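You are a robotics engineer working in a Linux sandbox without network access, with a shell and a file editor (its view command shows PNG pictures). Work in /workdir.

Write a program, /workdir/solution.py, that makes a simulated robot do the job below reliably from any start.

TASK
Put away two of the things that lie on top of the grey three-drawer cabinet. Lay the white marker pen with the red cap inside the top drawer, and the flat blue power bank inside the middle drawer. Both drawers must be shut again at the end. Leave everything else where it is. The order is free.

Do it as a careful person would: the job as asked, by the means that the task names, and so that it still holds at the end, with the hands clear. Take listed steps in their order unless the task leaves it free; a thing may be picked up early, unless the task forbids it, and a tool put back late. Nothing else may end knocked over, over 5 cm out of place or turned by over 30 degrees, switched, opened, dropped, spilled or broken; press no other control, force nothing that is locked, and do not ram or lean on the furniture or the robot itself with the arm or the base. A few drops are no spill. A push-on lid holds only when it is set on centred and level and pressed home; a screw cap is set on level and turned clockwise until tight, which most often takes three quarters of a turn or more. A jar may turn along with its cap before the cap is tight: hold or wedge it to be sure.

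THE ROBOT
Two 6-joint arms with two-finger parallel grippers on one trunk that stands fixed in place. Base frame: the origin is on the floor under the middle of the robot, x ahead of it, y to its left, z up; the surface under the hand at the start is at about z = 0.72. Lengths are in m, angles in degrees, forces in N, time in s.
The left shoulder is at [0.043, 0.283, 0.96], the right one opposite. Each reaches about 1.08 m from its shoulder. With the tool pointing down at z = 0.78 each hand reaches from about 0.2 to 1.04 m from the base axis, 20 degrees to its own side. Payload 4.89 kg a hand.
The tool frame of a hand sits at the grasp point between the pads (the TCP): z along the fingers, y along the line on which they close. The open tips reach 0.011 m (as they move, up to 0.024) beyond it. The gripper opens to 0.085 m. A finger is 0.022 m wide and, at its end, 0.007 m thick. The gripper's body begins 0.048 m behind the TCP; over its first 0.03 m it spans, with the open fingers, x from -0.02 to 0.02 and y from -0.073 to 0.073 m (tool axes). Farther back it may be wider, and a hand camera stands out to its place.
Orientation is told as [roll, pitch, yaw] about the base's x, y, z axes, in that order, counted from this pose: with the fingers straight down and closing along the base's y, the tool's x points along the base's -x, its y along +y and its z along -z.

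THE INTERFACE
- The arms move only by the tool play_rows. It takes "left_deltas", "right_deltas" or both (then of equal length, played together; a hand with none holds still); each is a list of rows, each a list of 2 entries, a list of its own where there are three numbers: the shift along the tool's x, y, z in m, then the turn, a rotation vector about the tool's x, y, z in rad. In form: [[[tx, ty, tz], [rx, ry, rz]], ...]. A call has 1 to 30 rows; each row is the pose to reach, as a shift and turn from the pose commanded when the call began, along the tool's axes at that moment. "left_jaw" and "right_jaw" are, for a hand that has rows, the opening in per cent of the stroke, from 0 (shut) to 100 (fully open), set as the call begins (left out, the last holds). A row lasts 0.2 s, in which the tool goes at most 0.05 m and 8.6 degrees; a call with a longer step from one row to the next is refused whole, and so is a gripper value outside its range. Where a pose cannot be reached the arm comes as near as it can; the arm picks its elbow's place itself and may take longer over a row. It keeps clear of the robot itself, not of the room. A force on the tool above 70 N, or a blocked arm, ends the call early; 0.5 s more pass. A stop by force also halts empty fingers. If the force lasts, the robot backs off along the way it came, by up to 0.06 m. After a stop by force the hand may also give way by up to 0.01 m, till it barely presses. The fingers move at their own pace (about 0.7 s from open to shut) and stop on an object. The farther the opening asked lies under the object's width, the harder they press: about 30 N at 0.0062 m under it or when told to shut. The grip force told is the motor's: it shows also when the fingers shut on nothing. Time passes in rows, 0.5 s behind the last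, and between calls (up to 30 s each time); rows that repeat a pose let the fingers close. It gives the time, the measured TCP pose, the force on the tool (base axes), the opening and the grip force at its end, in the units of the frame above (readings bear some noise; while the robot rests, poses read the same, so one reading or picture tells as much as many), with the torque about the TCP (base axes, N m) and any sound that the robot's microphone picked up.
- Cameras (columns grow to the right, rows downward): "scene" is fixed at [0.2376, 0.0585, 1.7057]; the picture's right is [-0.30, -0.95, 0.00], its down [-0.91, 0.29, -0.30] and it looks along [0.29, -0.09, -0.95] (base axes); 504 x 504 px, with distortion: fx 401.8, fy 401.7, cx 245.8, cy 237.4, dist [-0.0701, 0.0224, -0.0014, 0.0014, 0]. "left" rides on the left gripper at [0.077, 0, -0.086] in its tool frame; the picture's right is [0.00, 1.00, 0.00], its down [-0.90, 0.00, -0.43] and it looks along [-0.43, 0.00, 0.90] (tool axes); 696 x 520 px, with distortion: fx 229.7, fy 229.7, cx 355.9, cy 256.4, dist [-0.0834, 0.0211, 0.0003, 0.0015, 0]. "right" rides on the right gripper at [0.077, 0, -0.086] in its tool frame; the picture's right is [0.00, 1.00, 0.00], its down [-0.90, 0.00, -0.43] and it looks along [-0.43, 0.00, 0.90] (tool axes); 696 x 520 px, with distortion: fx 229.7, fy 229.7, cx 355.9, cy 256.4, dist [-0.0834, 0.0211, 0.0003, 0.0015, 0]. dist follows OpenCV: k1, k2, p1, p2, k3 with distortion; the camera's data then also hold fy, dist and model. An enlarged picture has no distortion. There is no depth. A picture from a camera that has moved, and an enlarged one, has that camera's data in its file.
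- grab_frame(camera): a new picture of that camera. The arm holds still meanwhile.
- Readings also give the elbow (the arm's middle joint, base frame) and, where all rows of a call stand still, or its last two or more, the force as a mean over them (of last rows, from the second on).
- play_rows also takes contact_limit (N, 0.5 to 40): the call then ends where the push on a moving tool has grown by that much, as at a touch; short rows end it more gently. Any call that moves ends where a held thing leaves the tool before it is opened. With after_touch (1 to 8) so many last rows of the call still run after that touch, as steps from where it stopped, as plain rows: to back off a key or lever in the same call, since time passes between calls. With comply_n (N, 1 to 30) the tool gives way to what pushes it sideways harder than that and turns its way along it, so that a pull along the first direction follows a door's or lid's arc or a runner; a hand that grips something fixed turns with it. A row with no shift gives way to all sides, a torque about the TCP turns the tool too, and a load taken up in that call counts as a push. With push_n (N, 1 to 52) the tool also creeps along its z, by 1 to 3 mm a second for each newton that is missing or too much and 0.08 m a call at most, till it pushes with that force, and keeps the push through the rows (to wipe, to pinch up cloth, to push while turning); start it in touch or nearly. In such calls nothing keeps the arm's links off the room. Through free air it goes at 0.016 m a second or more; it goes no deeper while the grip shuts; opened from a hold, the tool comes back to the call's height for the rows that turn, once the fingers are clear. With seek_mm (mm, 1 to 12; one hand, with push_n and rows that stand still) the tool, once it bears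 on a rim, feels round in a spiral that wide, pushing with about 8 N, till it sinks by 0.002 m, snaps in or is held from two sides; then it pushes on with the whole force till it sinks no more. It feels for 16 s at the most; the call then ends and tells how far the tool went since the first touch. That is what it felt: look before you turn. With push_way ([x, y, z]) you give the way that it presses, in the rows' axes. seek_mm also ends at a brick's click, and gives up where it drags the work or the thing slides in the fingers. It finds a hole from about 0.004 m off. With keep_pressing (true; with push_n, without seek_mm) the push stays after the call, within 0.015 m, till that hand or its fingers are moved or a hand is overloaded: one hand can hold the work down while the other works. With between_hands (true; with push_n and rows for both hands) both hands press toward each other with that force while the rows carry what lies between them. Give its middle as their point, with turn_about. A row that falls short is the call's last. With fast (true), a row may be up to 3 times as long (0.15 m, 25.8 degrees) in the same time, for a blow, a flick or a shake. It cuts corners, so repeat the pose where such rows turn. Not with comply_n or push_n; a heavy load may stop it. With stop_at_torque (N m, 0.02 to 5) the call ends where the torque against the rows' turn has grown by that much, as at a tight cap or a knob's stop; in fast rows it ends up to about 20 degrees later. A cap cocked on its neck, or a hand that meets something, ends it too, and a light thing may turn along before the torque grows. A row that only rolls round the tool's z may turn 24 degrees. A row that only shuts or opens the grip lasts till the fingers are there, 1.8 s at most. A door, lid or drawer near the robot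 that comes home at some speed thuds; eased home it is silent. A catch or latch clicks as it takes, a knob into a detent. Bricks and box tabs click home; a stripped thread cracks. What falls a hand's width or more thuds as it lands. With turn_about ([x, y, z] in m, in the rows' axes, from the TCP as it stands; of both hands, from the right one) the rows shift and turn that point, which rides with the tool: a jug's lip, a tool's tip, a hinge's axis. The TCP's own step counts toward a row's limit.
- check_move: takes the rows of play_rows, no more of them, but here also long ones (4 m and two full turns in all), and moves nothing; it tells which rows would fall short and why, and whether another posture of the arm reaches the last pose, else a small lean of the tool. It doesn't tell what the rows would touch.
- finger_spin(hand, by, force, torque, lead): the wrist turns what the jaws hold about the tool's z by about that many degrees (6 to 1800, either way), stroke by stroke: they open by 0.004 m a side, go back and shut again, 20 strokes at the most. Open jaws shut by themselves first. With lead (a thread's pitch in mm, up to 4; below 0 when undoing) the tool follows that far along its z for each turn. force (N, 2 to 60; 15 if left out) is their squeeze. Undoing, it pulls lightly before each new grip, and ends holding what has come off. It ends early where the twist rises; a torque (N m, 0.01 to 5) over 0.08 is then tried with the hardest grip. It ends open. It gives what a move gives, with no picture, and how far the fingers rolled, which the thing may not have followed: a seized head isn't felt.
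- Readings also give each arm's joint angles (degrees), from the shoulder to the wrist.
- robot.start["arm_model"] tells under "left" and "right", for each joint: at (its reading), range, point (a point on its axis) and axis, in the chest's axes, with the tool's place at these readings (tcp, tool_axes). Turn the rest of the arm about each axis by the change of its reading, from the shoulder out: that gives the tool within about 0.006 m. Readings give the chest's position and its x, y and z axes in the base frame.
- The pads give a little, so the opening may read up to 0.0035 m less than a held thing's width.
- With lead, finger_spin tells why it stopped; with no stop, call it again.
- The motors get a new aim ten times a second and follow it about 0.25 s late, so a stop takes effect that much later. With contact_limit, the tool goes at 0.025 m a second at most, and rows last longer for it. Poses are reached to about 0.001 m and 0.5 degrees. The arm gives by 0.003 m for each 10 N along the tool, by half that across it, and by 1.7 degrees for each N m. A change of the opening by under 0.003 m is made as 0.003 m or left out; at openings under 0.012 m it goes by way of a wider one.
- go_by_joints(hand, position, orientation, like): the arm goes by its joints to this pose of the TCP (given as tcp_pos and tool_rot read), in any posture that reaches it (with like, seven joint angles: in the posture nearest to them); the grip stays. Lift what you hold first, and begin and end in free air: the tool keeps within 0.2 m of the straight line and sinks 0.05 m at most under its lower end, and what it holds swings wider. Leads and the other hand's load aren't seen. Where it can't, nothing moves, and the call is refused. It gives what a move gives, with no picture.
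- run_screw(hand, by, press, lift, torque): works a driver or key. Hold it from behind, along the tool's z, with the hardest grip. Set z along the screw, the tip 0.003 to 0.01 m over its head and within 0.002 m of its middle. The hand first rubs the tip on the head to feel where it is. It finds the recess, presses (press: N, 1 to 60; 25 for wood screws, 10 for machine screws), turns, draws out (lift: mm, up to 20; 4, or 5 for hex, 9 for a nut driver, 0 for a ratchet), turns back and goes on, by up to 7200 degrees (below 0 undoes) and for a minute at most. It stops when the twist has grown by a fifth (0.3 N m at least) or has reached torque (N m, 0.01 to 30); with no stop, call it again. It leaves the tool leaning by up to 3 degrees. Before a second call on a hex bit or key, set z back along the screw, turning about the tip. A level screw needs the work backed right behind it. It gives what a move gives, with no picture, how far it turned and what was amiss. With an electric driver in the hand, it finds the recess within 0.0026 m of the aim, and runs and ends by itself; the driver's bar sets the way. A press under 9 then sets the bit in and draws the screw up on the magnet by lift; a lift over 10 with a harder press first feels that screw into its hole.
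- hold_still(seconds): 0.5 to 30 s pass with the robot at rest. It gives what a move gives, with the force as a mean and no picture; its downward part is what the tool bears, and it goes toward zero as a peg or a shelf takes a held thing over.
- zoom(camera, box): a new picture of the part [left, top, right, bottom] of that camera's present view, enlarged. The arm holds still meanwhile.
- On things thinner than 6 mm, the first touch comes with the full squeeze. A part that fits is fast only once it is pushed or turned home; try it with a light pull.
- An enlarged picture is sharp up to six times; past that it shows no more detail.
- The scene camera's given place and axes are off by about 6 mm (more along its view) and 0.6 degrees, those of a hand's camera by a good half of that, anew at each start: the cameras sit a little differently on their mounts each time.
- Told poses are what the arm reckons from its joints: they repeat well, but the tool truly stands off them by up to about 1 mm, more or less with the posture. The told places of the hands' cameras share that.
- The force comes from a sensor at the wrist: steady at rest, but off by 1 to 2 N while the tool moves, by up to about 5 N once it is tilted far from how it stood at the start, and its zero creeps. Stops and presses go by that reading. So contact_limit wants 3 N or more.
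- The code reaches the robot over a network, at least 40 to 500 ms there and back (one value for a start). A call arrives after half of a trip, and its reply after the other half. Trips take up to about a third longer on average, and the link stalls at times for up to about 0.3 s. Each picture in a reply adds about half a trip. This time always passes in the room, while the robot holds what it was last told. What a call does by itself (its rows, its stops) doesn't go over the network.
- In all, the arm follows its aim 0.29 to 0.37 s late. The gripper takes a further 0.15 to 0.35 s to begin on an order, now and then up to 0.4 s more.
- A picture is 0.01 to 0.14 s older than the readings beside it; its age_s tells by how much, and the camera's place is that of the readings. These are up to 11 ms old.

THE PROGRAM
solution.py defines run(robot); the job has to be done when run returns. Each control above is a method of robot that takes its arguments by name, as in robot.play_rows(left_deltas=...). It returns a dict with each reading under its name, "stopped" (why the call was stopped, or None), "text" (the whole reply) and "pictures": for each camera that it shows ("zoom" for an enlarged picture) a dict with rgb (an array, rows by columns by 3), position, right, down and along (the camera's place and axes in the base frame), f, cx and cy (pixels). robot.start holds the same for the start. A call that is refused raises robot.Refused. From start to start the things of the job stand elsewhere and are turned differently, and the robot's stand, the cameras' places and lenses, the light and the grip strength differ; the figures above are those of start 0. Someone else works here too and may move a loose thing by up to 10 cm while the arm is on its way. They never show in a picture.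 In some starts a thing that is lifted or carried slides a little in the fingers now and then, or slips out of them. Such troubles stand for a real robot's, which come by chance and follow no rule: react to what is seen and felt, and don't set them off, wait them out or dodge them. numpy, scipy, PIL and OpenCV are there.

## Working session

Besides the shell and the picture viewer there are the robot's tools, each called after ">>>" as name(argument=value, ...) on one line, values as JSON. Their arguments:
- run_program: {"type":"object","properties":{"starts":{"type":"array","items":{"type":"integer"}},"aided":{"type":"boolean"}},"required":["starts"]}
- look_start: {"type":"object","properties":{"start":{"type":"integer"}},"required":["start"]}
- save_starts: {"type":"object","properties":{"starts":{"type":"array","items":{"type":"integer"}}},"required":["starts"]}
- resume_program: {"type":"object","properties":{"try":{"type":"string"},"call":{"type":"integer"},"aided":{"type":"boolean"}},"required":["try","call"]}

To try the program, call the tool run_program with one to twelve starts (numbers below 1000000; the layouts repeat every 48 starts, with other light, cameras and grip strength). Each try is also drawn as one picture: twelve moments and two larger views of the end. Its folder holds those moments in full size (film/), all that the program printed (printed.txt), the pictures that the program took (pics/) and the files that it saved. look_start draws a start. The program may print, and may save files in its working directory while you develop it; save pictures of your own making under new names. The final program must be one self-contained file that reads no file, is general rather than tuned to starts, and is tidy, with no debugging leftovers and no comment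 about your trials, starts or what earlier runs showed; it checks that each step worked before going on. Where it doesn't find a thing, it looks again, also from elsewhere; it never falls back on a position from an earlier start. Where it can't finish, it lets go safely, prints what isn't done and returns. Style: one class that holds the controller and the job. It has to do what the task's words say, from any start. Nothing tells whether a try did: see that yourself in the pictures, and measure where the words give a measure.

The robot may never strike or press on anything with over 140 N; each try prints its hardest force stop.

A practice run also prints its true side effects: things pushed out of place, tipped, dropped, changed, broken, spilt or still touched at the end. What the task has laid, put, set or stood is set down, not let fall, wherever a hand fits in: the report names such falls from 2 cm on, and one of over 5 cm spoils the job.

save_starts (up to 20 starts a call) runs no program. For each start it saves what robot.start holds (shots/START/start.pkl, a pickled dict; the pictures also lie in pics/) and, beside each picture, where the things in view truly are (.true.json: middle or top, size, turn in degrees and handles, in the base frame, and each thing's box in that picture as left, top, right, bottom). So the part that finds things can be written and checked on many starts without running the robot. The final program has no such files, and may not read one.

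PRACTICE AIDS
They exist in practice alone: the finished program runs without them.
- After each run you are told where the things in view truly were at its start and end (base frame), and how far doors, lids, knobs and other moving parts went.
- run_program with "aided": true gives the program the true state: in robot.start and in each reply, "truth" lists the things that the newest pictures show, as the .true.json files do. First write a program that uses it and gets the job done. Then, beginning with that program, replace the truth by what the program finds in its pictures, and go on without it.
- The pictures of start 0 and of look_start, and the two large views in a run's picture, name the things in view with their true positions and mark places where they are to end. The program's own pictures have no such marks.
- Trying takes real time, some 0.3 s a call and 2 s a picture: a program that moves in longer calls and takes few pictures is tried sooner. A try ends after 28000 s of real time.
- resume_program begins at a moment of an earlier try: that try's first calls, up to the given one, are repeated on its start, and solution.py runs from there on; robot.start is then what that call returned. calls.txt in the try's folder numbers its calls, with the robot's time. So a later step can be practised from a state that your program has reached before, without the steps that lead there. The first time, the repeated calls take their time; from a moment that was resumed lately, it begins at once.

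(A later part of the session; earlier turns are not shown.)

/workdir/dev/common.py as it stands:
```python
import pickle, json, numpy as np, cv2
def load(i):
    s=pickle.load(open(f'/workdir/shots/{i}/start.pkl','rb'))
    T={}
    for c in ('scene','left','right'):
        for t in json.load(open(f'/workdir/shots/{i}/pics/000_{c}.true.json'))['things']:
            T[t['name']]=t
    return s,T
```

View /workdir/dev/hands.png

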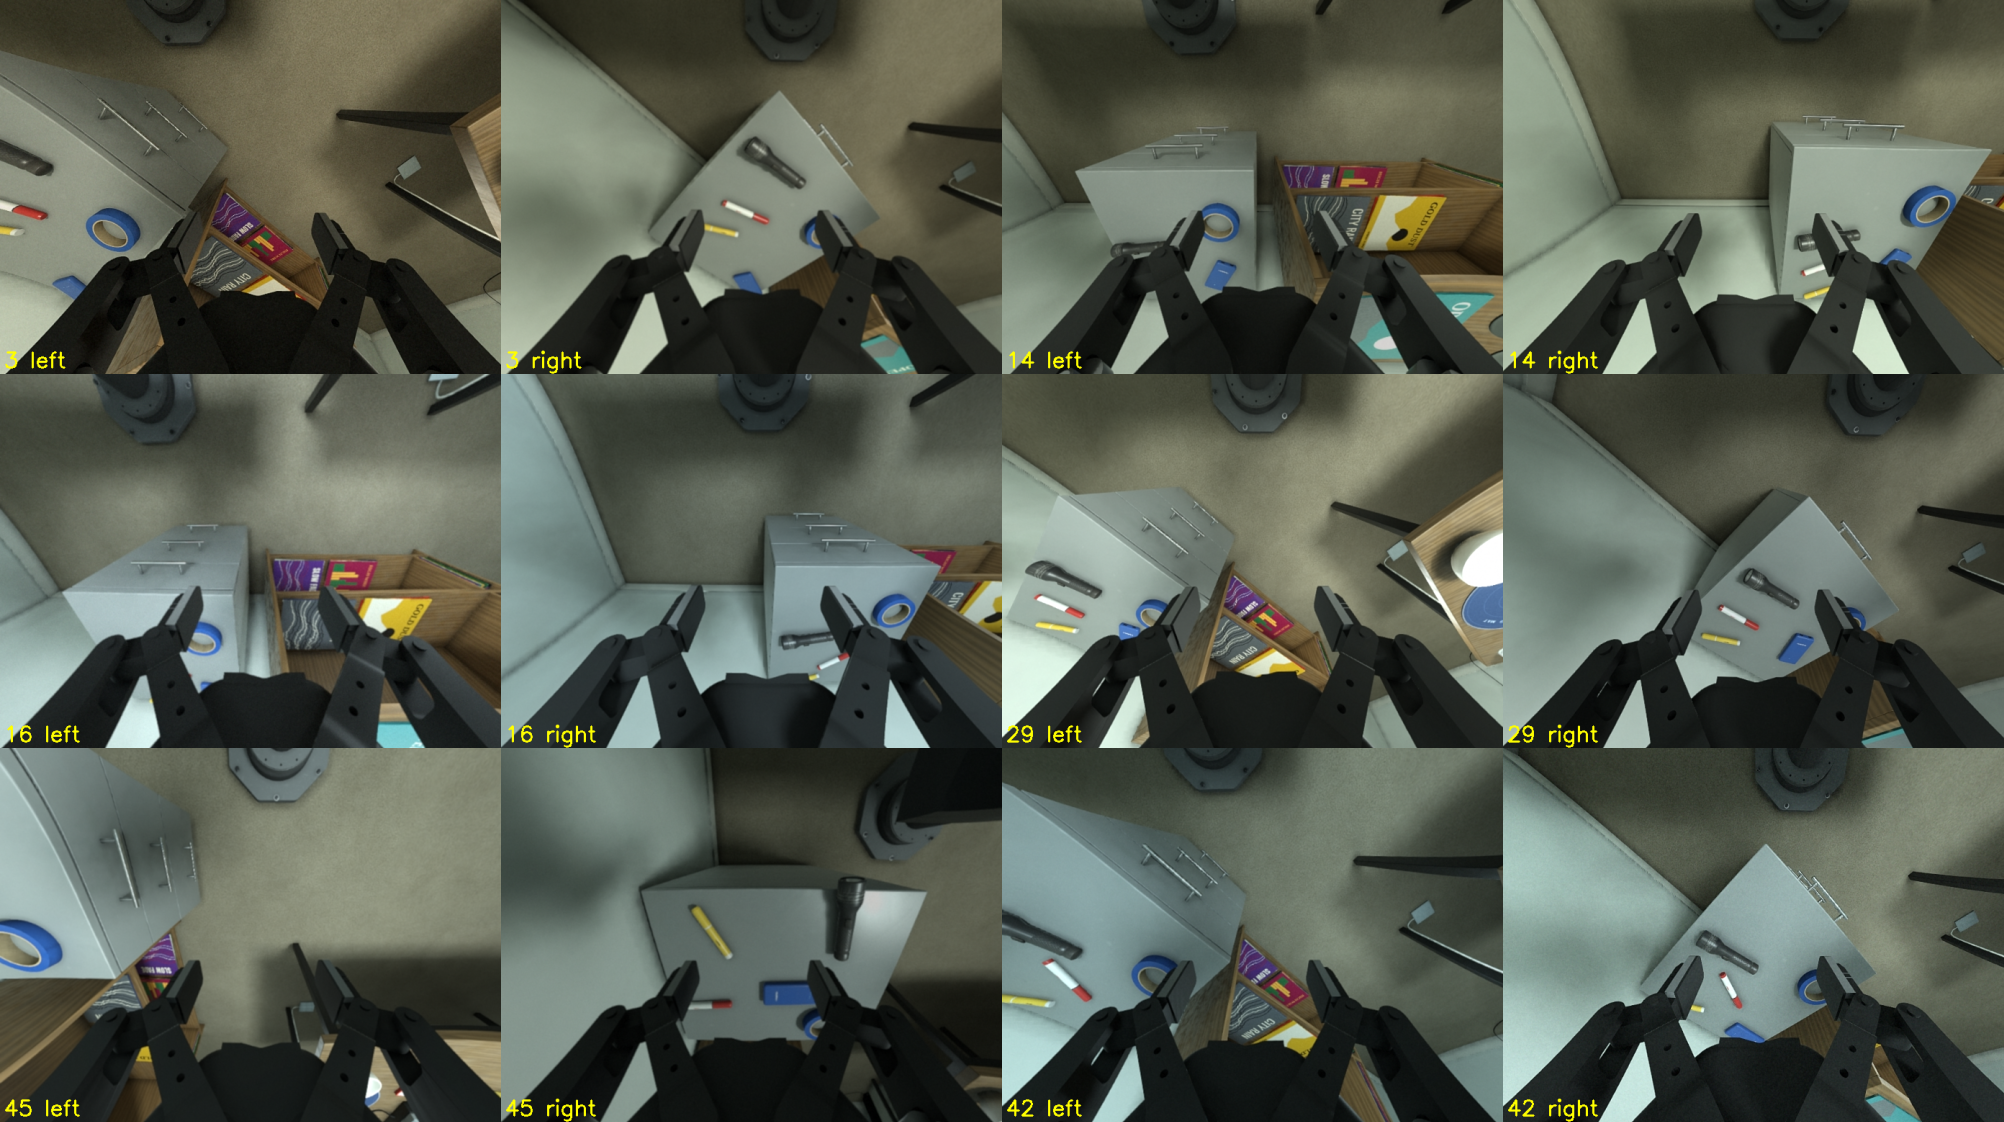

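```bash
cd /workdir/dev; cat >> common.py <<'E'
def project(p,X):
    X=np.asarray(X,float)-p['position']
    z=X@p['along']; zz=np.maximum(z,1e-3)
    x=X@p['right']/zz; y=X@p['down']/zz
    d=p.get('dist')
    ok=(z>0.02)
    if d is not None:
        r2=x*x+y*y; ok&=r2<5
        k=1+d[0]*r2+d[1]*r2*r2+d[4]*r2**3
        x,y=x*k+2*d[2]*x*y+d[3]*(r2+2*x*x), y*k+d[2]*(r2+2*y*y)+2*d[3]*x*y
    u=p['f']*x+p['cx']; v=p.get('fy',p['f'])*y+p['cy']
    H,W=p['rgb'].shape[:2]
    ok&=(u>=0)&(u<=W-1)&(v>=0)&(v<=H-1)
    return u,v,ok
def warp(p,X):
    u,v,ok=project(p,X)
    im=cv2.remap(p['rgb'],u.astype(np.float32),v.astype(np.float32),cv2.INTER_LINEAR)
    im[~ok]=0
    return im,ok
def cabframe(T):
    d=T['top gear cabinet drawer']; a=np.array(d['axis'],float); a/=np.linalg.norm(a)
    o=np.array(d['handles'][0]); o[2]=0
    return o,np.array([a,np.cross([0,0,1],a),[0,0,1]]).T
E
cat > rect.py <<'E'
from common import *
def view(kind,val,ar,br,res,cams=('scene',),starts=range(48)):
    a=np.arange(ar[0],ar[1],res); b=np.arange(br[0],br[1],res)
    A,B=np.meshgrid(a,b)
    C=np.full_like(A,val)
    P={'z':np.stack([B,A,C],-1),'u':np.stack([C,A,B],-1),'v':np.stack([A,C,B],-1)}[kind]
    st=[]
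    for i in starts:
        s,T=load(i); o,R=cabframe(T)
        for c in cams:
            im,ok=warp(s['pictures'][c],P@R.T+o)
            im=im.astype(np.float16); im[~ok]=np.nan; st.append(im)
    M=np.nan_to_num(np.nanmean(np.array(st,dtype=np.float32),0)).astype(np.uint8)
    M=cv2.convertScaleAbs(M,alpha=1.6)
    for t in np.arange(np.ceil(ar[0]*20)/20,ar[1],.05):
        x=int(round((t-ar[0])/res)); cv2.line(M,(x,0),(x,8),(255,255,0)); 
        if abs(t*10-round(t*10))<.01: cv2.putText(M,f'{t:.1f}',(x-12,22),0,.4,(255,255,0))
    for t in np.arange(np.ceil(br[0]*20)/20,br[1],.05):
        y=int(round((t-br[0])/res)); cv2.line(M,(0,y),(8,y),(255,255,0)); cv2.putText(M,f'{t:.2f}',(10,y+4),0,.4,(255,255,0))
    return M
if __name__=='__main__':
    st=[i for i in range(48) if i not in (5,42,44)][::2]
    a=view('z',.72,(-.5,.3),(-.7,.1),.001,starts=st)
    b=view('z',.90,(-.8,.0),(-.7,.1),.001,starts=st)
    c=view('u',-.035,(-.5,.3),(0,.8),.001,cams=('scene',),starts=[42,44])
    d=view('z',0,(-.8,1.6),(-1,1.4),.003,cams=('scene','left','right'),starts=range(0,48,5))
    cv2.imwrite('rect.png',np.vstack([np.hstack([a[:800,:800],b[:800,:800]]),np.hstack([c[:800,:800],d[:800,:800]])])[...,::-1])
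E
python3 rect.py 2>&1 | grep -v Warn
```

```text
  M=np.nan_to_num(np.nanmean(np.array(st,dtype=np.float32),0)).astype(np.uint8)
```

View /workdir/dev/rect.png

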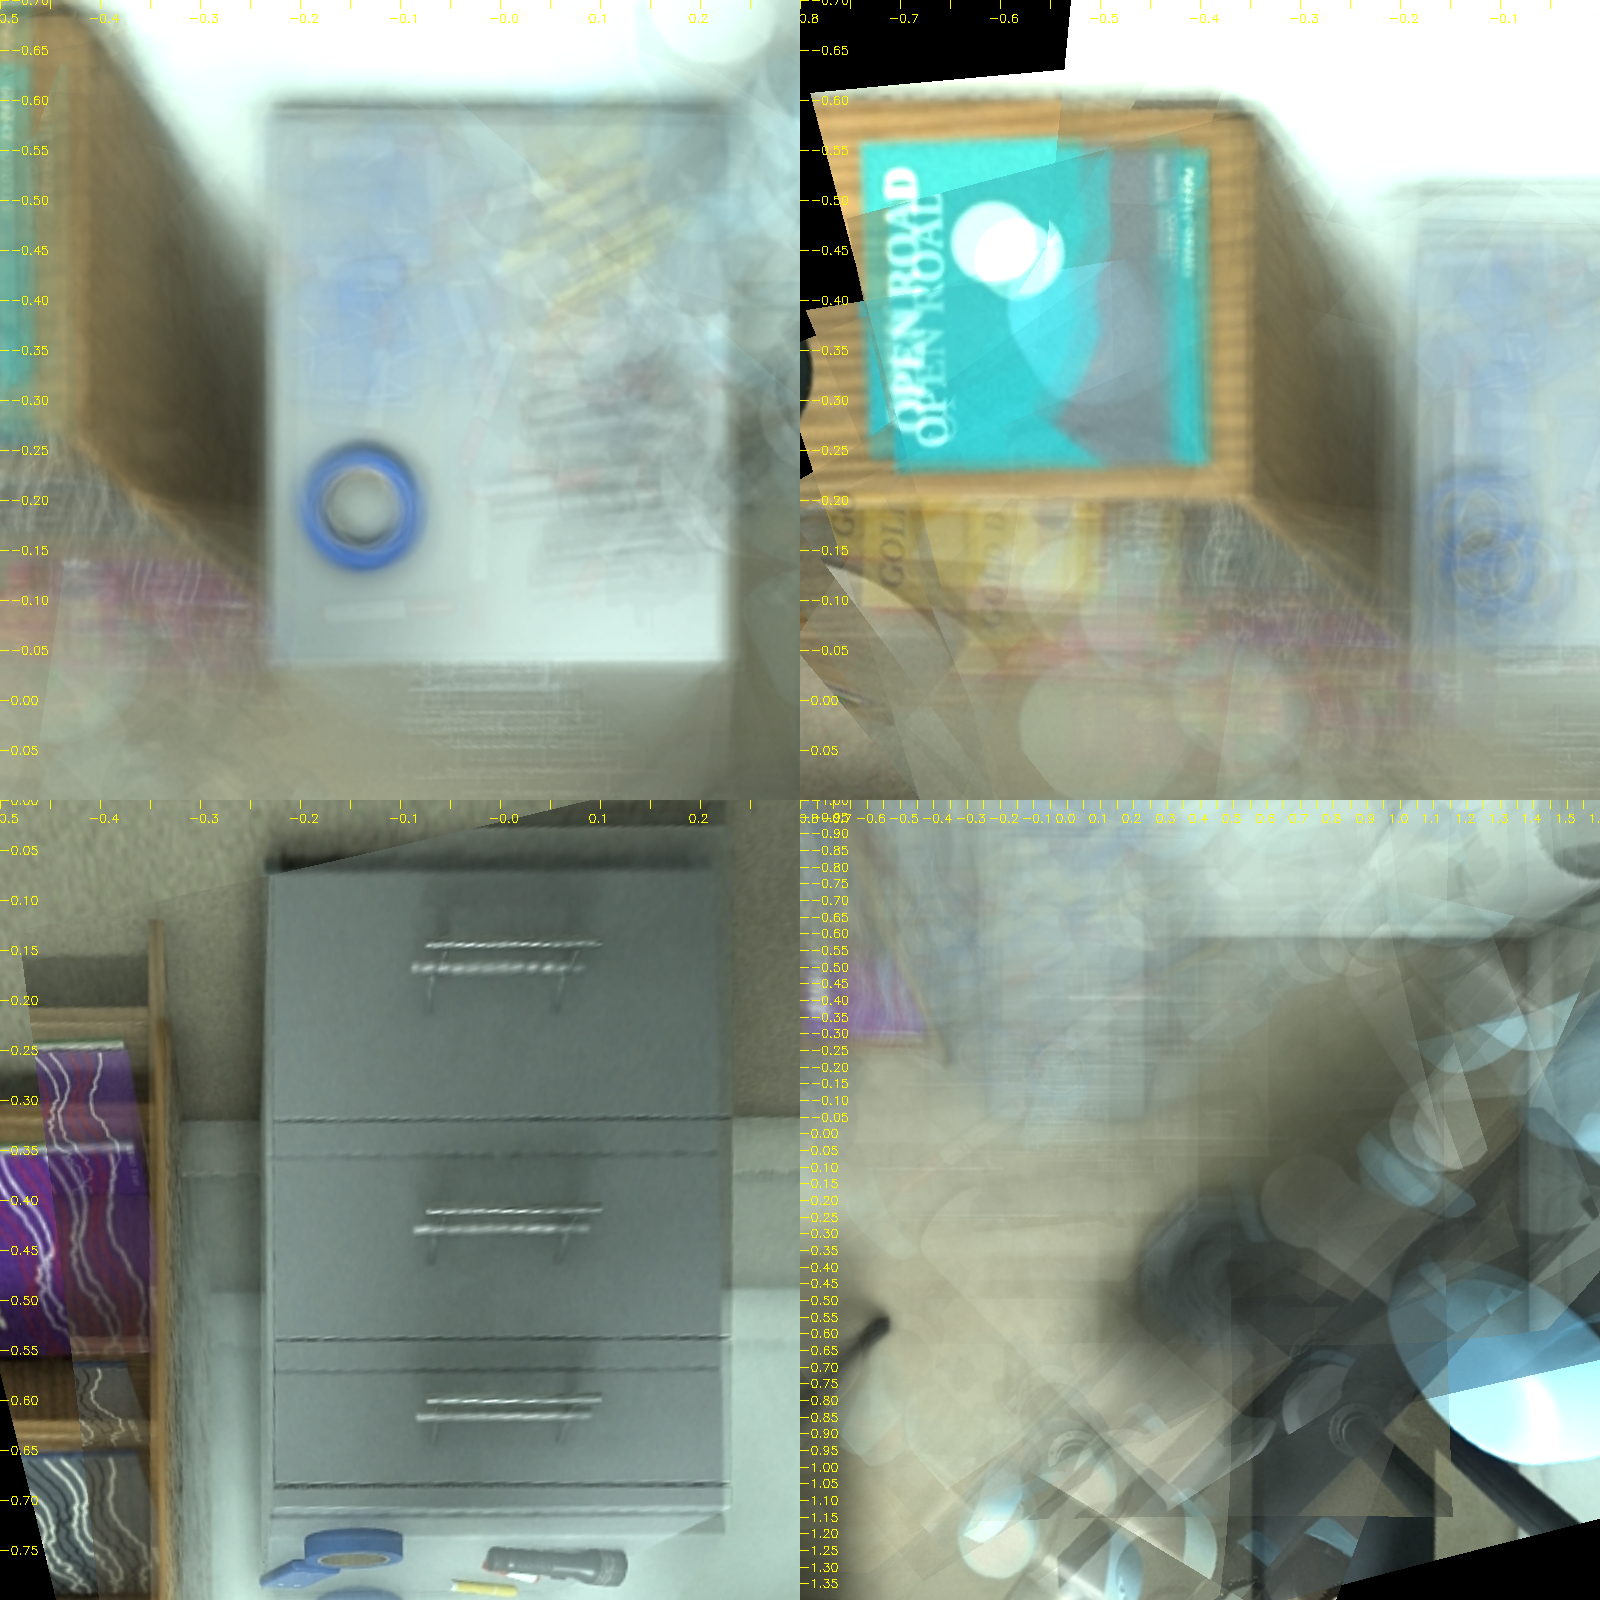

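```bash
cd /workdir/dev; cat > kin.py <<'E'
import numpy as np
from scipy.spatial.transform import Rotation as Rot
Z=np.array([0,0,1.])
SIDE={'left':1,'right':-1}
L1,L2,OFF,L3,LT=.425,.392,.134,.1,.242
def base(h): return np.array([.06,SIDE[h]*.42,.96])
def fk(h,q):
    s=SIDE[h]; q=np.radians(np.asarray(q,float)); q1,q2,q4,q5,q6,q7=[q[...,i,None] for i in range(6)]
    psi=-s*q1; er=np.concatenate([np.cos(psi),np.sin(psi),0*psi],-1); n=-s*np.cross(Z,er)
    d=lambda a: np.sin(a)*er+np.cos(a)*Z
    a3=q2+q4-q5+np.pi/2
    W=base(h)+L1*d(q2)+L2*d(q2+q4)+OFF*n+L3*d(a3)
    z=np.sin(q6)*d(a3+np.pi/2)+np.cos(q6)*n
    x=-d(a3)*np.cos(q7)+s*np.cross(z,d(a3))*np.sin(q7)
    return W+LT*z,np.stack([x,np.cross(z,x),z],-1)
def ik(h,P,R):
    s=SIDE[h]; z=R[...,2]; x=R[...,0]; W=P-LT*z-base(h)
    rho=np.hypot(W[...,0],W[...,1]); ok=rho>OFF
    psi=np.arctan2(W[...,1],W[...,0])+s*np.arcsin(np.minimum(OFF/rho,1))
    er=np.stack([np.cos(psi),np.sin(psi),0*psi],-1); n=-s*np.cross(Z,er)
    q6=np.arccos(np.clip((z*n).sum(-1),-1,1))
    a3=np.arctan2((z*er).sum(-1),z[...,2])-np.pi/2
    r=(W*er).sum(-1)-L3*np.sin(a3); hh=W[...,2]-L3*np.cos(a3)
    c=(r*r+hh*hh-L1**2-L2**2)/(2*L1*L2); ok&=abs(c)<1
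    q4=np.arccos(np.clip(c,-1,1)); q2=np.arctan2(r,hh)-np.arctan2(L2*np.sin(q4),L1+L2*np.cos(q4))
    q5=(q2+q4+np.pi/2-a3+np.radians(76))%(2*np.pi)-np.radians(76)
    d3=np.sin(a3)[...,None]*er+np.cos(a3)[...,None]*Z
    q7=np.arctan2(s*(x*np.cross(z,d3)).sum(-1),-(x*d3).sum(-1))
    return np.degrees(np.stack([-s*psi,q2,q4,q5,q6,q7],-1)),ok
R0=np.diag([-1.,1,-1])
def rpy2R(r): return Rot.from_euler('xyz',r,degrees=True).as_matrix()@R0
def tool(z,x):
    z=z/np.linalg.norm(z,axis=-1,keepdims=True); x=x-z*(x*z).sum(-1,keepdims=True); x=x/np.linalg.norm(x,axis=-1,keepdims=True)
    return np.stack([x,np.cross(z,x),z],-1)
E
python3 -c "
from common import *
from kin import *
np.set_printoptions(precision=4,suppress=True)
for i in (0,1,16,45):
    s,T=load(i)
    for h in SIDE:
        q=np.delete(s['arm_model'][h]['at'],2); P,R=fk(h,q)
        print(i,h,P-s[h+'_tcp_pos'],Rot.from_matrix(R.T@rpy2R(s[h+'_tool_rot'])).as_rotvec(degrees=True),ik(h,P,R)[0]-q, s['chest position'],s['chest axes'][0])
for i in range(48):
    s,T=load(i); o,R=cabframe(T); out=[]
    for n,da in (('marker pen',0),('power bank',90)):
        c=np.array(T[n]['centre']); ds={h:np.linalg.norm((c-base(h))[:2]) for h in SIDE}; h=min(ds,key=ds.get)
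        r=c-base(h); phi=(T[n]['yaw']+da-np.degrees(np.arctan2(r[1],r[0]))+90)%180-90
        out.append(f'{n} {h:5} {ds[h]:.3f} phi {phi:4.0f} cab {np.round((c-o)@R,2)[:2]}')
    print(i,' | '.join(out))
# reach vs tilt direction
for th in (0,10,20,30,40,45,50):
    row=[]
    for phi in (-90,-75,-60,-45,-30,-15,0,15,30,45,60,75,90):
        d=np.arange(.8,1.1,.001); P=base('right')+np.stack([d,0*d,0*d-.23],-1)
        a=np.array([np.cos(np.radians(phi)),np.sin(np.radians(phi)),0]); z=a*np.sin(np.radians(th))-Z*np.cos(np.radians(th))
        q,ok=ik('right',P,np.broadcast_to(tool(z,-a),(len(d),3,3))); ok&=q[:,2]>10
        row.append(d[ok].max())
    print(th,np.round(row,3))
"
```

```text
0 left [-0.     -0.0002  0.0001] [ 0.0025 -0.0392 -0.02  ] [-0. -0. -0. -0.  0. -0.] [-0.0001, -0.0001, 0.9599] [1.0, 0.0004, 0.0]
0 right [-0.0001 -0.0005  0.    ] [ 0.0239 -0.018   0.01  ] [ 0. -0.  0. -0.  0.  0.] [-0.0001, -0.0001, 0.9599] [1.0, 0.0004, 0.0]
1 left [-0.0001  0.0003  0.0001] [-0.0241  0.0149  0.02  ] [ 0. -0.  0.  0.  0. -0.] [-0.0001, -0.0, 0.9599] [1.0, 0.0, 0.0]
1 right [-0.0001  0.0002  0.0001] [0.001 0.03  0.04 ] [-0.  0.  0.  0.  0. -0.] [-0.0001, -0.0, 0.9599] [1.0, 0.0, 0.0]
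16 left [-0.0001  0.0001  0.0002] [-0.0349 -0.0372 -0.01  ] [-0. -0.  0.  0.  0. -0.] [0.0001, -0.0001, 0.96] [1.0, 0.0, 0.0]
16 right [-0.0001 -0.0002 -0.    ] [-0.0153  0.003  -0.04  ] [-0.  0.  0. -0.  0.  0.] [0.0001, -0.0001, 0.96] [1.0, 0.0, 0.0]
45 left [ 0.      0.0001 -0.    ] [0.0081 0.0058 0.01  ] [0. 0. 0. 0. 0. 0.] [-0.0, -0.0001, 0.96] [1.0, 0.0, 0.0]
45 right [-0.0001  0.0002  0.0001] [-0.0079 -0.0289 -0.02  ] [ 0. -0.  0. -0.  0.  0.] [-0.0, -0.0001, 0.96] [1.0, 0.0, 0.0]
0 marker pen right 0.795 phi   36 cab [-0.35  0.05] | power bank right 0.988 phi  -58 cab [-0.38 -0.16]
1 marker pen right 0.752 phi   51 cab [-0.35  0.02] | power bank right 0.966 phi   36 cab [-0.51 -0.12]
2 marker pen right 0.806 phi   21 cab [-0.08 -0.12] | power bank right 0.854 phi   27 cab [-0.35 -0.03]
3 marker pen right 0.704 phi   44 cab [-0.3   0.07] | power bank right 1.020 phi    6 cab [-0.53 -0.16]
4 marker pen right 0.648 phi   76 cab [-0.16  0.09] | power bank right 0.903 phi  -89 cab [-0.35 -0.1 ]
5 marker pen right 0.672 phi   16 cab [-0.29  0.16] | power bank right 0.900 phi   73 cab [-0.36 -0.06]
6 marker pen right 0.760 phi  -70 cab [-0.13 -0.03] | power bank right 0.860 phi   -4 cab [-0.39 -0.03]
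7 marker pen right 1.048 phi   40 cab [-0.54 -0.12] | power bank right 0.978 phi   32 cab [-0.42 -0.12]
8 marker pen right 0.688 phi   51 cab [-0.29  0.1 ] | power bank right 1.013 phi  -62 cab [-0.5  -0.16]
9 marker pen right 0.745 phi   22 cab [-0.23  0.09] | power bank right 0.987 phi   20 cab [-0.32 -0.13]
10 marker pen right 0.623 phi   17 cab [-0.22  0.15] | power bank right 1.005 phi   61 cab [-0.49 -0.14]
11 marker pen right 0.892 phi  -67 cab [-0.33 -0.12] | power bank right 0.981 phi  -21 cab [-0.5  -0.11]
12 marker pen right 0.602 phi  -68 cab [-0.32  0.19] | power bank right 0.986 phi    3 cab [-0.48 -0.17]
13 marker pen right 0.818 phi  -81 cab [-0.29 -0.01] | power bank right 0.950 phi  -57 cab [-0.37 -0.12]
14 marker pen right 1.028 phi  -86 cab [-0.4   0.11] | power bank left  0.975 phi  -14 cab [-0.42 -0.11]
15 marker pen right 0.714 phi   47 cab [-0.3   0.09] | power bank right 0.976 phi   73 cab [-0.39 -0.16]
16 marker pen left  1.026 phi  -41 cab [-0.43 -0.01] | power bank left  1.056 phi   86 cab [-0.47 -0.15]
17 marker pen right 0.717 phi   34 cab [-0.21  0.04] | power bank right 0.845 phi  -54 cab [-0.38 -0.02]
18 marker pen right 0.824 phi   73 cab [-0.26  0.05] | power bank right 0.980 phi  -66 cab [-0.43 -0.03]
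19 marker pen right 0.719 phi  -70 cab [-0.38  0.08] | power bank right 0.977 phi   27 cab [-0.51 -0.15]
20 marker pen right 0.632 phi   64 cab [-0.27  0.14] | power bank right 0.983 phi  -10 cab [-0.46 -0.16]
21 marker pen right 1.002 phi   55 cab [-0.49 -0.01] | power bank right 0.984 phi   56 cab [-0.39 -0.07]
22 marker pen right 0.890 phi  -41 cab [-0.29 -0.01] | power bank right 1.049 phi  -67 cab [-0.39 -0.14]
23 marker pen right 0.847 phi  -33 cab [-0.35 -0.02] | power bank right 1.000 phi   16 cab [-0.53 -0.07]
24 marker pen right 0.827 phi  -56 cab [-0.29 -0.02] | power bank right 1.002 phi  -81 cab [-0.39 -0.17]
25 marker pen left  0.979 phi  -84 cab [-0.43 -0.15] | power bank right 0.947 phi  -39 cab [-0.33  0.13]
26 marker pen left  1.050 phi   14 cab [-0.44 -0.03] | power bank left  1.008 phi   -4 cab [-0.41 -0.12]
27 marker pen right 0.700 phi   31 cab [-0.22  0.03] | power bank right 0.920 phi  -67 cab [-0.34 -0.15]
28 marker pen right 0.720 phi   86 cab [-0.36  0.12] | power bank right 1.043 phi   59 cab [-0.53 -0.16]
29 marker pen right 0.805 phi   68 cab [-0.39  0.11] | power bank right 0.921 phi  -20 cab [-0.37 -0.12]
30 marker pen right 0.752 phi  -41 cab [-0.27  0.03] | power bank right 0.921 phi  -58 cab [-0.43 -0.07]
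31 marker pen right 0.657 phi   83 cab [-0.28  0.18] | power bank right 1.007 phi  -56 cab [-0.49 -0.1 ]
32 marker pen right 0.936 phi   -9 cab [-0.31 -0.11] | power bank right 0.874 phi   36 cab [-0.43  0.06]
33 marker pen left  1.009 phi    7 cab [-0.41  0.02] | power bank left  0.983 phi   11 cab [-0.43 -0.15]
34 marker pen right 0.920 phi  -79 cab [-0.36 -0.08] | power bank right 1.049 phi  -54 cab [-0.48 -0.17]
35 marker pen right 0.763 phi   65 cab [-0.36  0.1 ] | power bank right 0.959 phi  -89 cab [-0.34 -0.14]
36 marker pen right 0.742 phi    7 cab [-0.32  0.06] | power bank right 0.961 phi   42 cab [-0.45 -0.11]
37 marker pen right 0.617 phi   21 cab [-0.29  0.13] | power bank right 0.939 phi  -16 cab [-0.48 -0.13]
38 marker pen right 0.733 phi  -80 cab [-0.19 -0.02] | power bank right 1.041 phi   45 cab [-0.52 -0.18]
39 marker pen right 0.725 phi  -71 cab [-0.15 -0.02] | power bank right 0.993 phi   42 cab [-0.48 -0.15]
40 marker pen right 0.691 phi   56 cab [-0.1   0.01] | power bank right 0.978 phi  -82 cab [-0.48 -0.09]
41 marker pen right 0.749 phi   34 cab [-0.32  0.09] | power bank right 0.991 phi   47 cab [-0.39 -0.15]
42 marker pen right 0.762 phi    7 cab [-0.37  0.03] | power bank right 0.982 phi   34 cab [-0.51 -0.15]
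43 marker pen right 0.794 phi   64 cab [-0.3   0.01] | power bank right 1.014 phi   -5 cab [-0.43 -0.17]
44 marker pen right 0.769 phi   87 cab [-0.36  0.09] | power bank right 1.017 phi  -44 cab [-0.38 -0.19]
45 marker pen right 0.692 phi  -40 cab [-0.5  -0.06] | power bank right 0.528 phi  -60 cab [-0.28 -0.02]
46 marker pen right 0.898 phi  -13 cab [-0.4  -0.13] | power bank right 1.008 phi   52 cab [-0.54 -0.17]
47 marker pen right 0.767 phi   28 cab [-0.31  0.11] | power bank right 0.999 phi   10 cab [-0.49 -0.04]
0 [0.923 0.923 0.923 0.923 0.923 0.923 0.923 0.923 0.923 0.923 0.923 0.923
 0.923]
10 [0.922 0.933 0.943 0.951 0.958 0.962 0.964 0.962 0.958 0.952 0.943 0.933
 0.922]
20 [0.919 0.94  0.959 0.976 0.988 0.996 0.999 0.997 0.99  0.978 0.961 0.941
 0.919]
30 [0.915 0.945 0.972 0.995 1.012 1.024 1.028 1.026 1.016 0.999 0.976 0.947
 0.914]
40 [0.909 0.947 0.979 1.006 1.028 1.043 1.049 1.046 1.034 1.015 0.987 0.95
 0.906]
45 [0.905 0.946 0.98  1.009 1.033 1.049 1.056 1.053 1.04  1.02  0.991 0.951
 0.902]
50 [0.901 0.945 0.979 1.009 1.035 1.052 1.06  1.057 1.044 1.023 0.993 0.951
 0.896]
```

```bash
cd /workdir/dev; cat > mini.py <<'E'
import pickle
np.set_printoptions(precision=4,suppress=True,linewidth=200)
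class M:
    def __init__(s,robot):
        s.r=robot; s.last=robot.start; s.n=0; s.T={}; s.cmd={}
        s.note(robot.start)
        for h in SIDE: s.cmd[h]=s.pose(h)
    def note(s,o):
        if 'left_tcp_pos' in o: s.last=o
        t=o.get('truth') or []
        if isinstance(t,dict): t=t.get('things',[])
        for a in t: s.T[a['name']]=a
    def pose(s,h): return np.array(s.last[h+'_tcp_pos']),rpy2R(s.last[h+'_tool_rot'])
    def go(s,h,P,R=None,jaw=None,step=.045,hold=0,**kw):
        P0,R0_=s.cmd[h]
        if R is None: R=R0_
        rv=Rot.from_matrix(R0_.T@R).as_rotvec(); d=R0_.T@(P-P0)
        n=max(1,int(np.ceil(max(np.linalg.norm(d)/step,np.degrees(np.linalg.norm(rv))/8))))
        if n+hold>30:
            s.go(h,(P+P0)/2,R0_@Rot.from_rotvec(rv/2).as_matrix(),jaw,step,**kw); return s.go(h,P,R,jaw,step,hold,**kw)
        rows=[[(d*min(k,n)/n).tolist(),(rv*min(k,n)/n).tolist()] for k in range(1,n+1+hold)]
        a={h+'_deltas':rows}
        if jaw is not None: a[h+'_jaw']=jaw
        o=s.r.play_rows(**a,**kw); s.note(o)
        s.cmd[h]=(P,R) if not (o['stopped'] or kw.get('comply_n') or kw.get('push_n')) else s.pose(h)
        Pm,Rm=s.pose(h)
        print('go',h,P,'t',o['time_s'],'err',Pm-P,np.degrees(Rot.from_matrix(R.T@Rm).magnitude()).round(2),'F',o[h+'_contact_force'],'w',o[h+'_width'],o[h+'_grip_force'],'q',o[h+'_joint angles'],o['stopped'],list(o['pictures']))
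        extra=[l for l in o['text'].split('\n') if not l.startswith(('left_','right_','chest','time_s'))]
        if extra: print('   TEXT',extra)
        return o
    def pic(s,c,box=None):
        o=s.r.grab_frame(camera=c) if box is None else s.r.zoom(camera=c,box=box)
        s.note(o)
        p=list(o['pictures'].values())[0]
        print('pic',s.n,c,list(o['pictures']),p['rgb'].shape,{k:v for k,v in p.items() if k!='rgb'},[k for k in o if k!='pictures'][:5])
        pickle.dump(p,open(f'p{s.n}.pkl','wb')); s.n+=1
        return p
    def cab(s):
        d=s.T['top gear cabinet drawer']; a=np.array(d['axis'],float); a/=np.linalg.norm(a)
        o=np.array(d['handles'][0])-a*d['now']; o[2]=0
        return o,a,np.cross(Z,a)
E
cat > e1.py <<'E'
def run(robot):
    m=M(robot); o,u,v=m.cab()
    th=np.radians(50); z=-u*np.sin(th)-Z*np.cos(th); R=tool(z,v)
    for hz,pull in ((.623,.25),(.441,.28)):
        H=o+Z*hz
        m.go('left',o+u*.15+Z*.85,R,jaw=50)
        m.go('left',H-z*.16,R); m.pic('left')
        m.go('left',H-z*.05,R); m.pic('left'); m.pic('left',[200,100,500,325])
        m.go('left',H,R,step=.01,contact_limit=8)
        m.go('left',H,R,jaw=0,hold=5); m.pic('left')
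        for k in (.01,.03,.1,pull): m.go('left',H+u*k,R,step=.02)
        m.go('right',o+u*.08+v*.10+Z*.85,tool(-Z,v)); m.pic('right'); m.pic('scene')
        m.go('right',o+u*.08+v*.10+Z*.76,tool(-Z,v)); m.pic('right')
        m.go('right',np.array([.64,-.33,1.0]),R0)
        m.go('left',H+u*.02,R,step=.02)
        m.go('left',H-u*.01,R,step=.004,contact_limit=12)
        m.go('left',m.cmd['left'][0],R,jaw=50,hold=5)
        m.go('left',H-z*.16,R)
    m.go('left',o+u*.15+Z*.9,R,jaw=50)
    c=np.array(m.T['power bank']['centre']); r=c-base('right'); r[2]=0; r/=np.linalg.norm(r)
    th=np.radians(30); z=r*np.sin(th)-Z*np.cos(th); R=tool(z,-r)
    P=c+Z*.008-z*.022
    m.go('right',P+Z*.1-r*.03,R,jaw=0); m.pic('right')
    m.go('right',P+Z*.02,R); m.pic('right')
    m.go('right',P-Z*.02,R,step=.003,contact_limit=5); m.pic('right')
    P=m.cmd['right'][0]
    m.go('right',P-r*.03,R,step=.005); m.pic('right')
    m.go('right',P-r*.08,R,step=.005,push_n=8,push_way=(R.T@-Z).tolist()); m.pic('right'); m.pic('scene')
    m.go('right',m.cmd['right'][0]+Z*.1,R)
    print(m.T['power bank'])
E
cat kin.py mini.py e1.py > ../solution.py
```

```text
(no output)
```

>>> run_program(starts=[0], aided=true)

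```text
start 0: the program ran to its end; ended at 82 s after 59 calls; force stops 0; side effects: none; picture: runs/004_start0/film.png
truly, at the start (base frame, m): top gear cabinet drawer middle [0.802, -0.165, 0.606], slid to 0.0 (shut 0.0, open 0.455); marker pen middle [0.843, -0.283, 0.729], turned -134.0 degrees; middle gear cabinet drawer middle [0.799, -0.162, 0.408], slid to 0.0 (shut 0.0, open 0.455); power bank middle [1.011, -0.152, 0.728], turned -132.0 degrees; torch middle [0.738, -0.266, 0.742], turned -129.0 degrees; highlighter middle [0.937, -0.426, 0.728], turned -107.0 degrees
truly, at the end (base frame, m): top gear cabinet drawer middle [0.802, -0.165, 0.606], slid to 0.0 (shut 0.0, open 0.455); marker pen middle [0.843, -0.283, 0.729], turned -134.0 degrees; middle gear cabinet drawer middle [0.799, -0.162, 0.408], slid to 0.0 (shut 0.0, open 0.455); power bank middle [0.959, -0.165, 0.728], turned -131.0 degrees; masking tape middle [0.86, -0.034, 0.732], turned -136.0 degrees; torch middle [0.738, -0.266, 0.742], turned -129.0 degrees; highlighter middle [0.937, -0.426, 0.728], turned -107.0 degrees
truly, parts that move: top gear cabinet drawer slides from 0 (shut) to 455 (open) mm: 0 at the start, 0 to 249.5 on the way, 0 at the end; middle gear cabinet drawer slides from 0 (shut) to 455 (open) mm: 0 at the start, 0 to 279.2 on the way, 0 at the end; bottom gear cabinet drawer slides from 0 (shut) to 455 (open) mm: 0 at the start, 0 to 0 on the way, 0 at the end
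ow's line, as far along as the tool got"]
pic 16 right ['right'] (520, 696, 3) {'position': array([ 0.8954, -0.1856,  0.7979]), 'right': array([-0.278 ,  0.9606, -0.0004]), 'down': array([0.5408, 0.1567, 0.8264]), 'along': array([ 0.7939,  0.2296, -0.563 ]), 'f': 229.7, 'cx': 355.9, 'cy': 256.4, 'fy': 229.7, 'dist': array([-0.0834,  0.0211,  0.0003,  0.0015,  0.    ]), 'model': 'radial', 'age_s': 0.037} ['stopped', 'text', 'taken', 'truth']
go right [ 0.9711 -0.1641  0.7625] t 77.0 err [0.0002 0.0004 0.0001] 0.45 F [0.8, -0.4, 2.0] w 0.0 19.4 q [6.4, 67.2, 0.0, 54.1, 151.3, 85.5, -8.0] None []
   TEXT ["right joints allow a turn about the tool's z of: [180.0, -160.0]"]
pic 17 right ['right'] (520, 696, 3) {'position': array([ 0.8661, -0.1928,  0.7976]), 'right': array([-0.2693,  0.9631, -0.0006]), 'down': array([0.5404, 0.1515, 0.8276]), 'along': array([ 0.7972,  0.2226, -0.5612]), 'f': 229.7, 'cx': 355.9, 'cy': 256.4, 'fy': 229.7, 'dist': array([-0.0834,  0.0211,  0.0003,  0.0015,  0.    ]), 'model': 'radial', 'age_s': 0.026} ['stopped', 'text', 'taken', 'truth']
go right [ 0.923  -0.1777  0.7625] t 79.9 err [ 0.0015  0.0022 -0.0001] 0.51 F [3.2, 1.6, 8.6] w 0.0 20.0 q [6.0, 61.0, 0.0, 67.6, 158.7, 85.4, -8.5] None []
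   TEXT ["right joints allow a turn about the tool's z of: [180.0, -160.0]"]
pic 18 right ['right'] (520, 696, 3) {'position': array([ 0.8193, -0.2045,  0.7977]), 'right': array([-0.2695,  0.963 , -0.0036]), 'down': array([0.5396, 0.154 , 0.8277]), 'along': array([ 0.7977,  0.2212, -0.5612]), 'f': 229.7, 'cx': 355.9, 'cy': 256.4, 'fy': 229.7, 'dist': array([-0.0834,  0.0211,  0.0003,  0.0015,  0.    ]), 'model': 'radial', 'age_s': 0.029} ['stopped', 'text', 'taken', 'truth']
pic 19 scene ['scene'] (504, 504, 3) {'position': array([0.2376, 0.0585, 1.7057]), 'right': array([-0.3035, -0.9528,  0.    ]), 'down': array([-0.9084,  0.2894, -0.3018]), 'along': array([ 0.2876, -0.0916, -0.9534]), 'f': 401.8, 'cx': 245.8, 'cy': 237.4, 'fy': 401.7, 'dist': array([-0.0701,  0.0224, -0.0014,  0.0014,  0.    ]), 'model': 'radial', 'age_s': 0.109} ['stopped', 'text', 'taken', 'truth']
go right [ 0.9245 -0.1755  0.8624] t 81.5 err [-0.0007 -0.0009 -0.0047] 0.38 F [0.2, 0.7, -0.4] w 0.0 24.2 q [5.9, 53.0, 0.0, 67.1, 149.5, 85.2, -8.4] None []
   TEXT ["right joints allow a turn about the tool's z of: [180.0, -160.0]"]
{'name': 'power bank', 'centre': [0.959, -0.165, 0.728], 'size': [0.068, 0.14, 0.016], 'yaw': -131.0, 'tilt': 0, 'foot_top_z': [0.72, 0.736]}
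```

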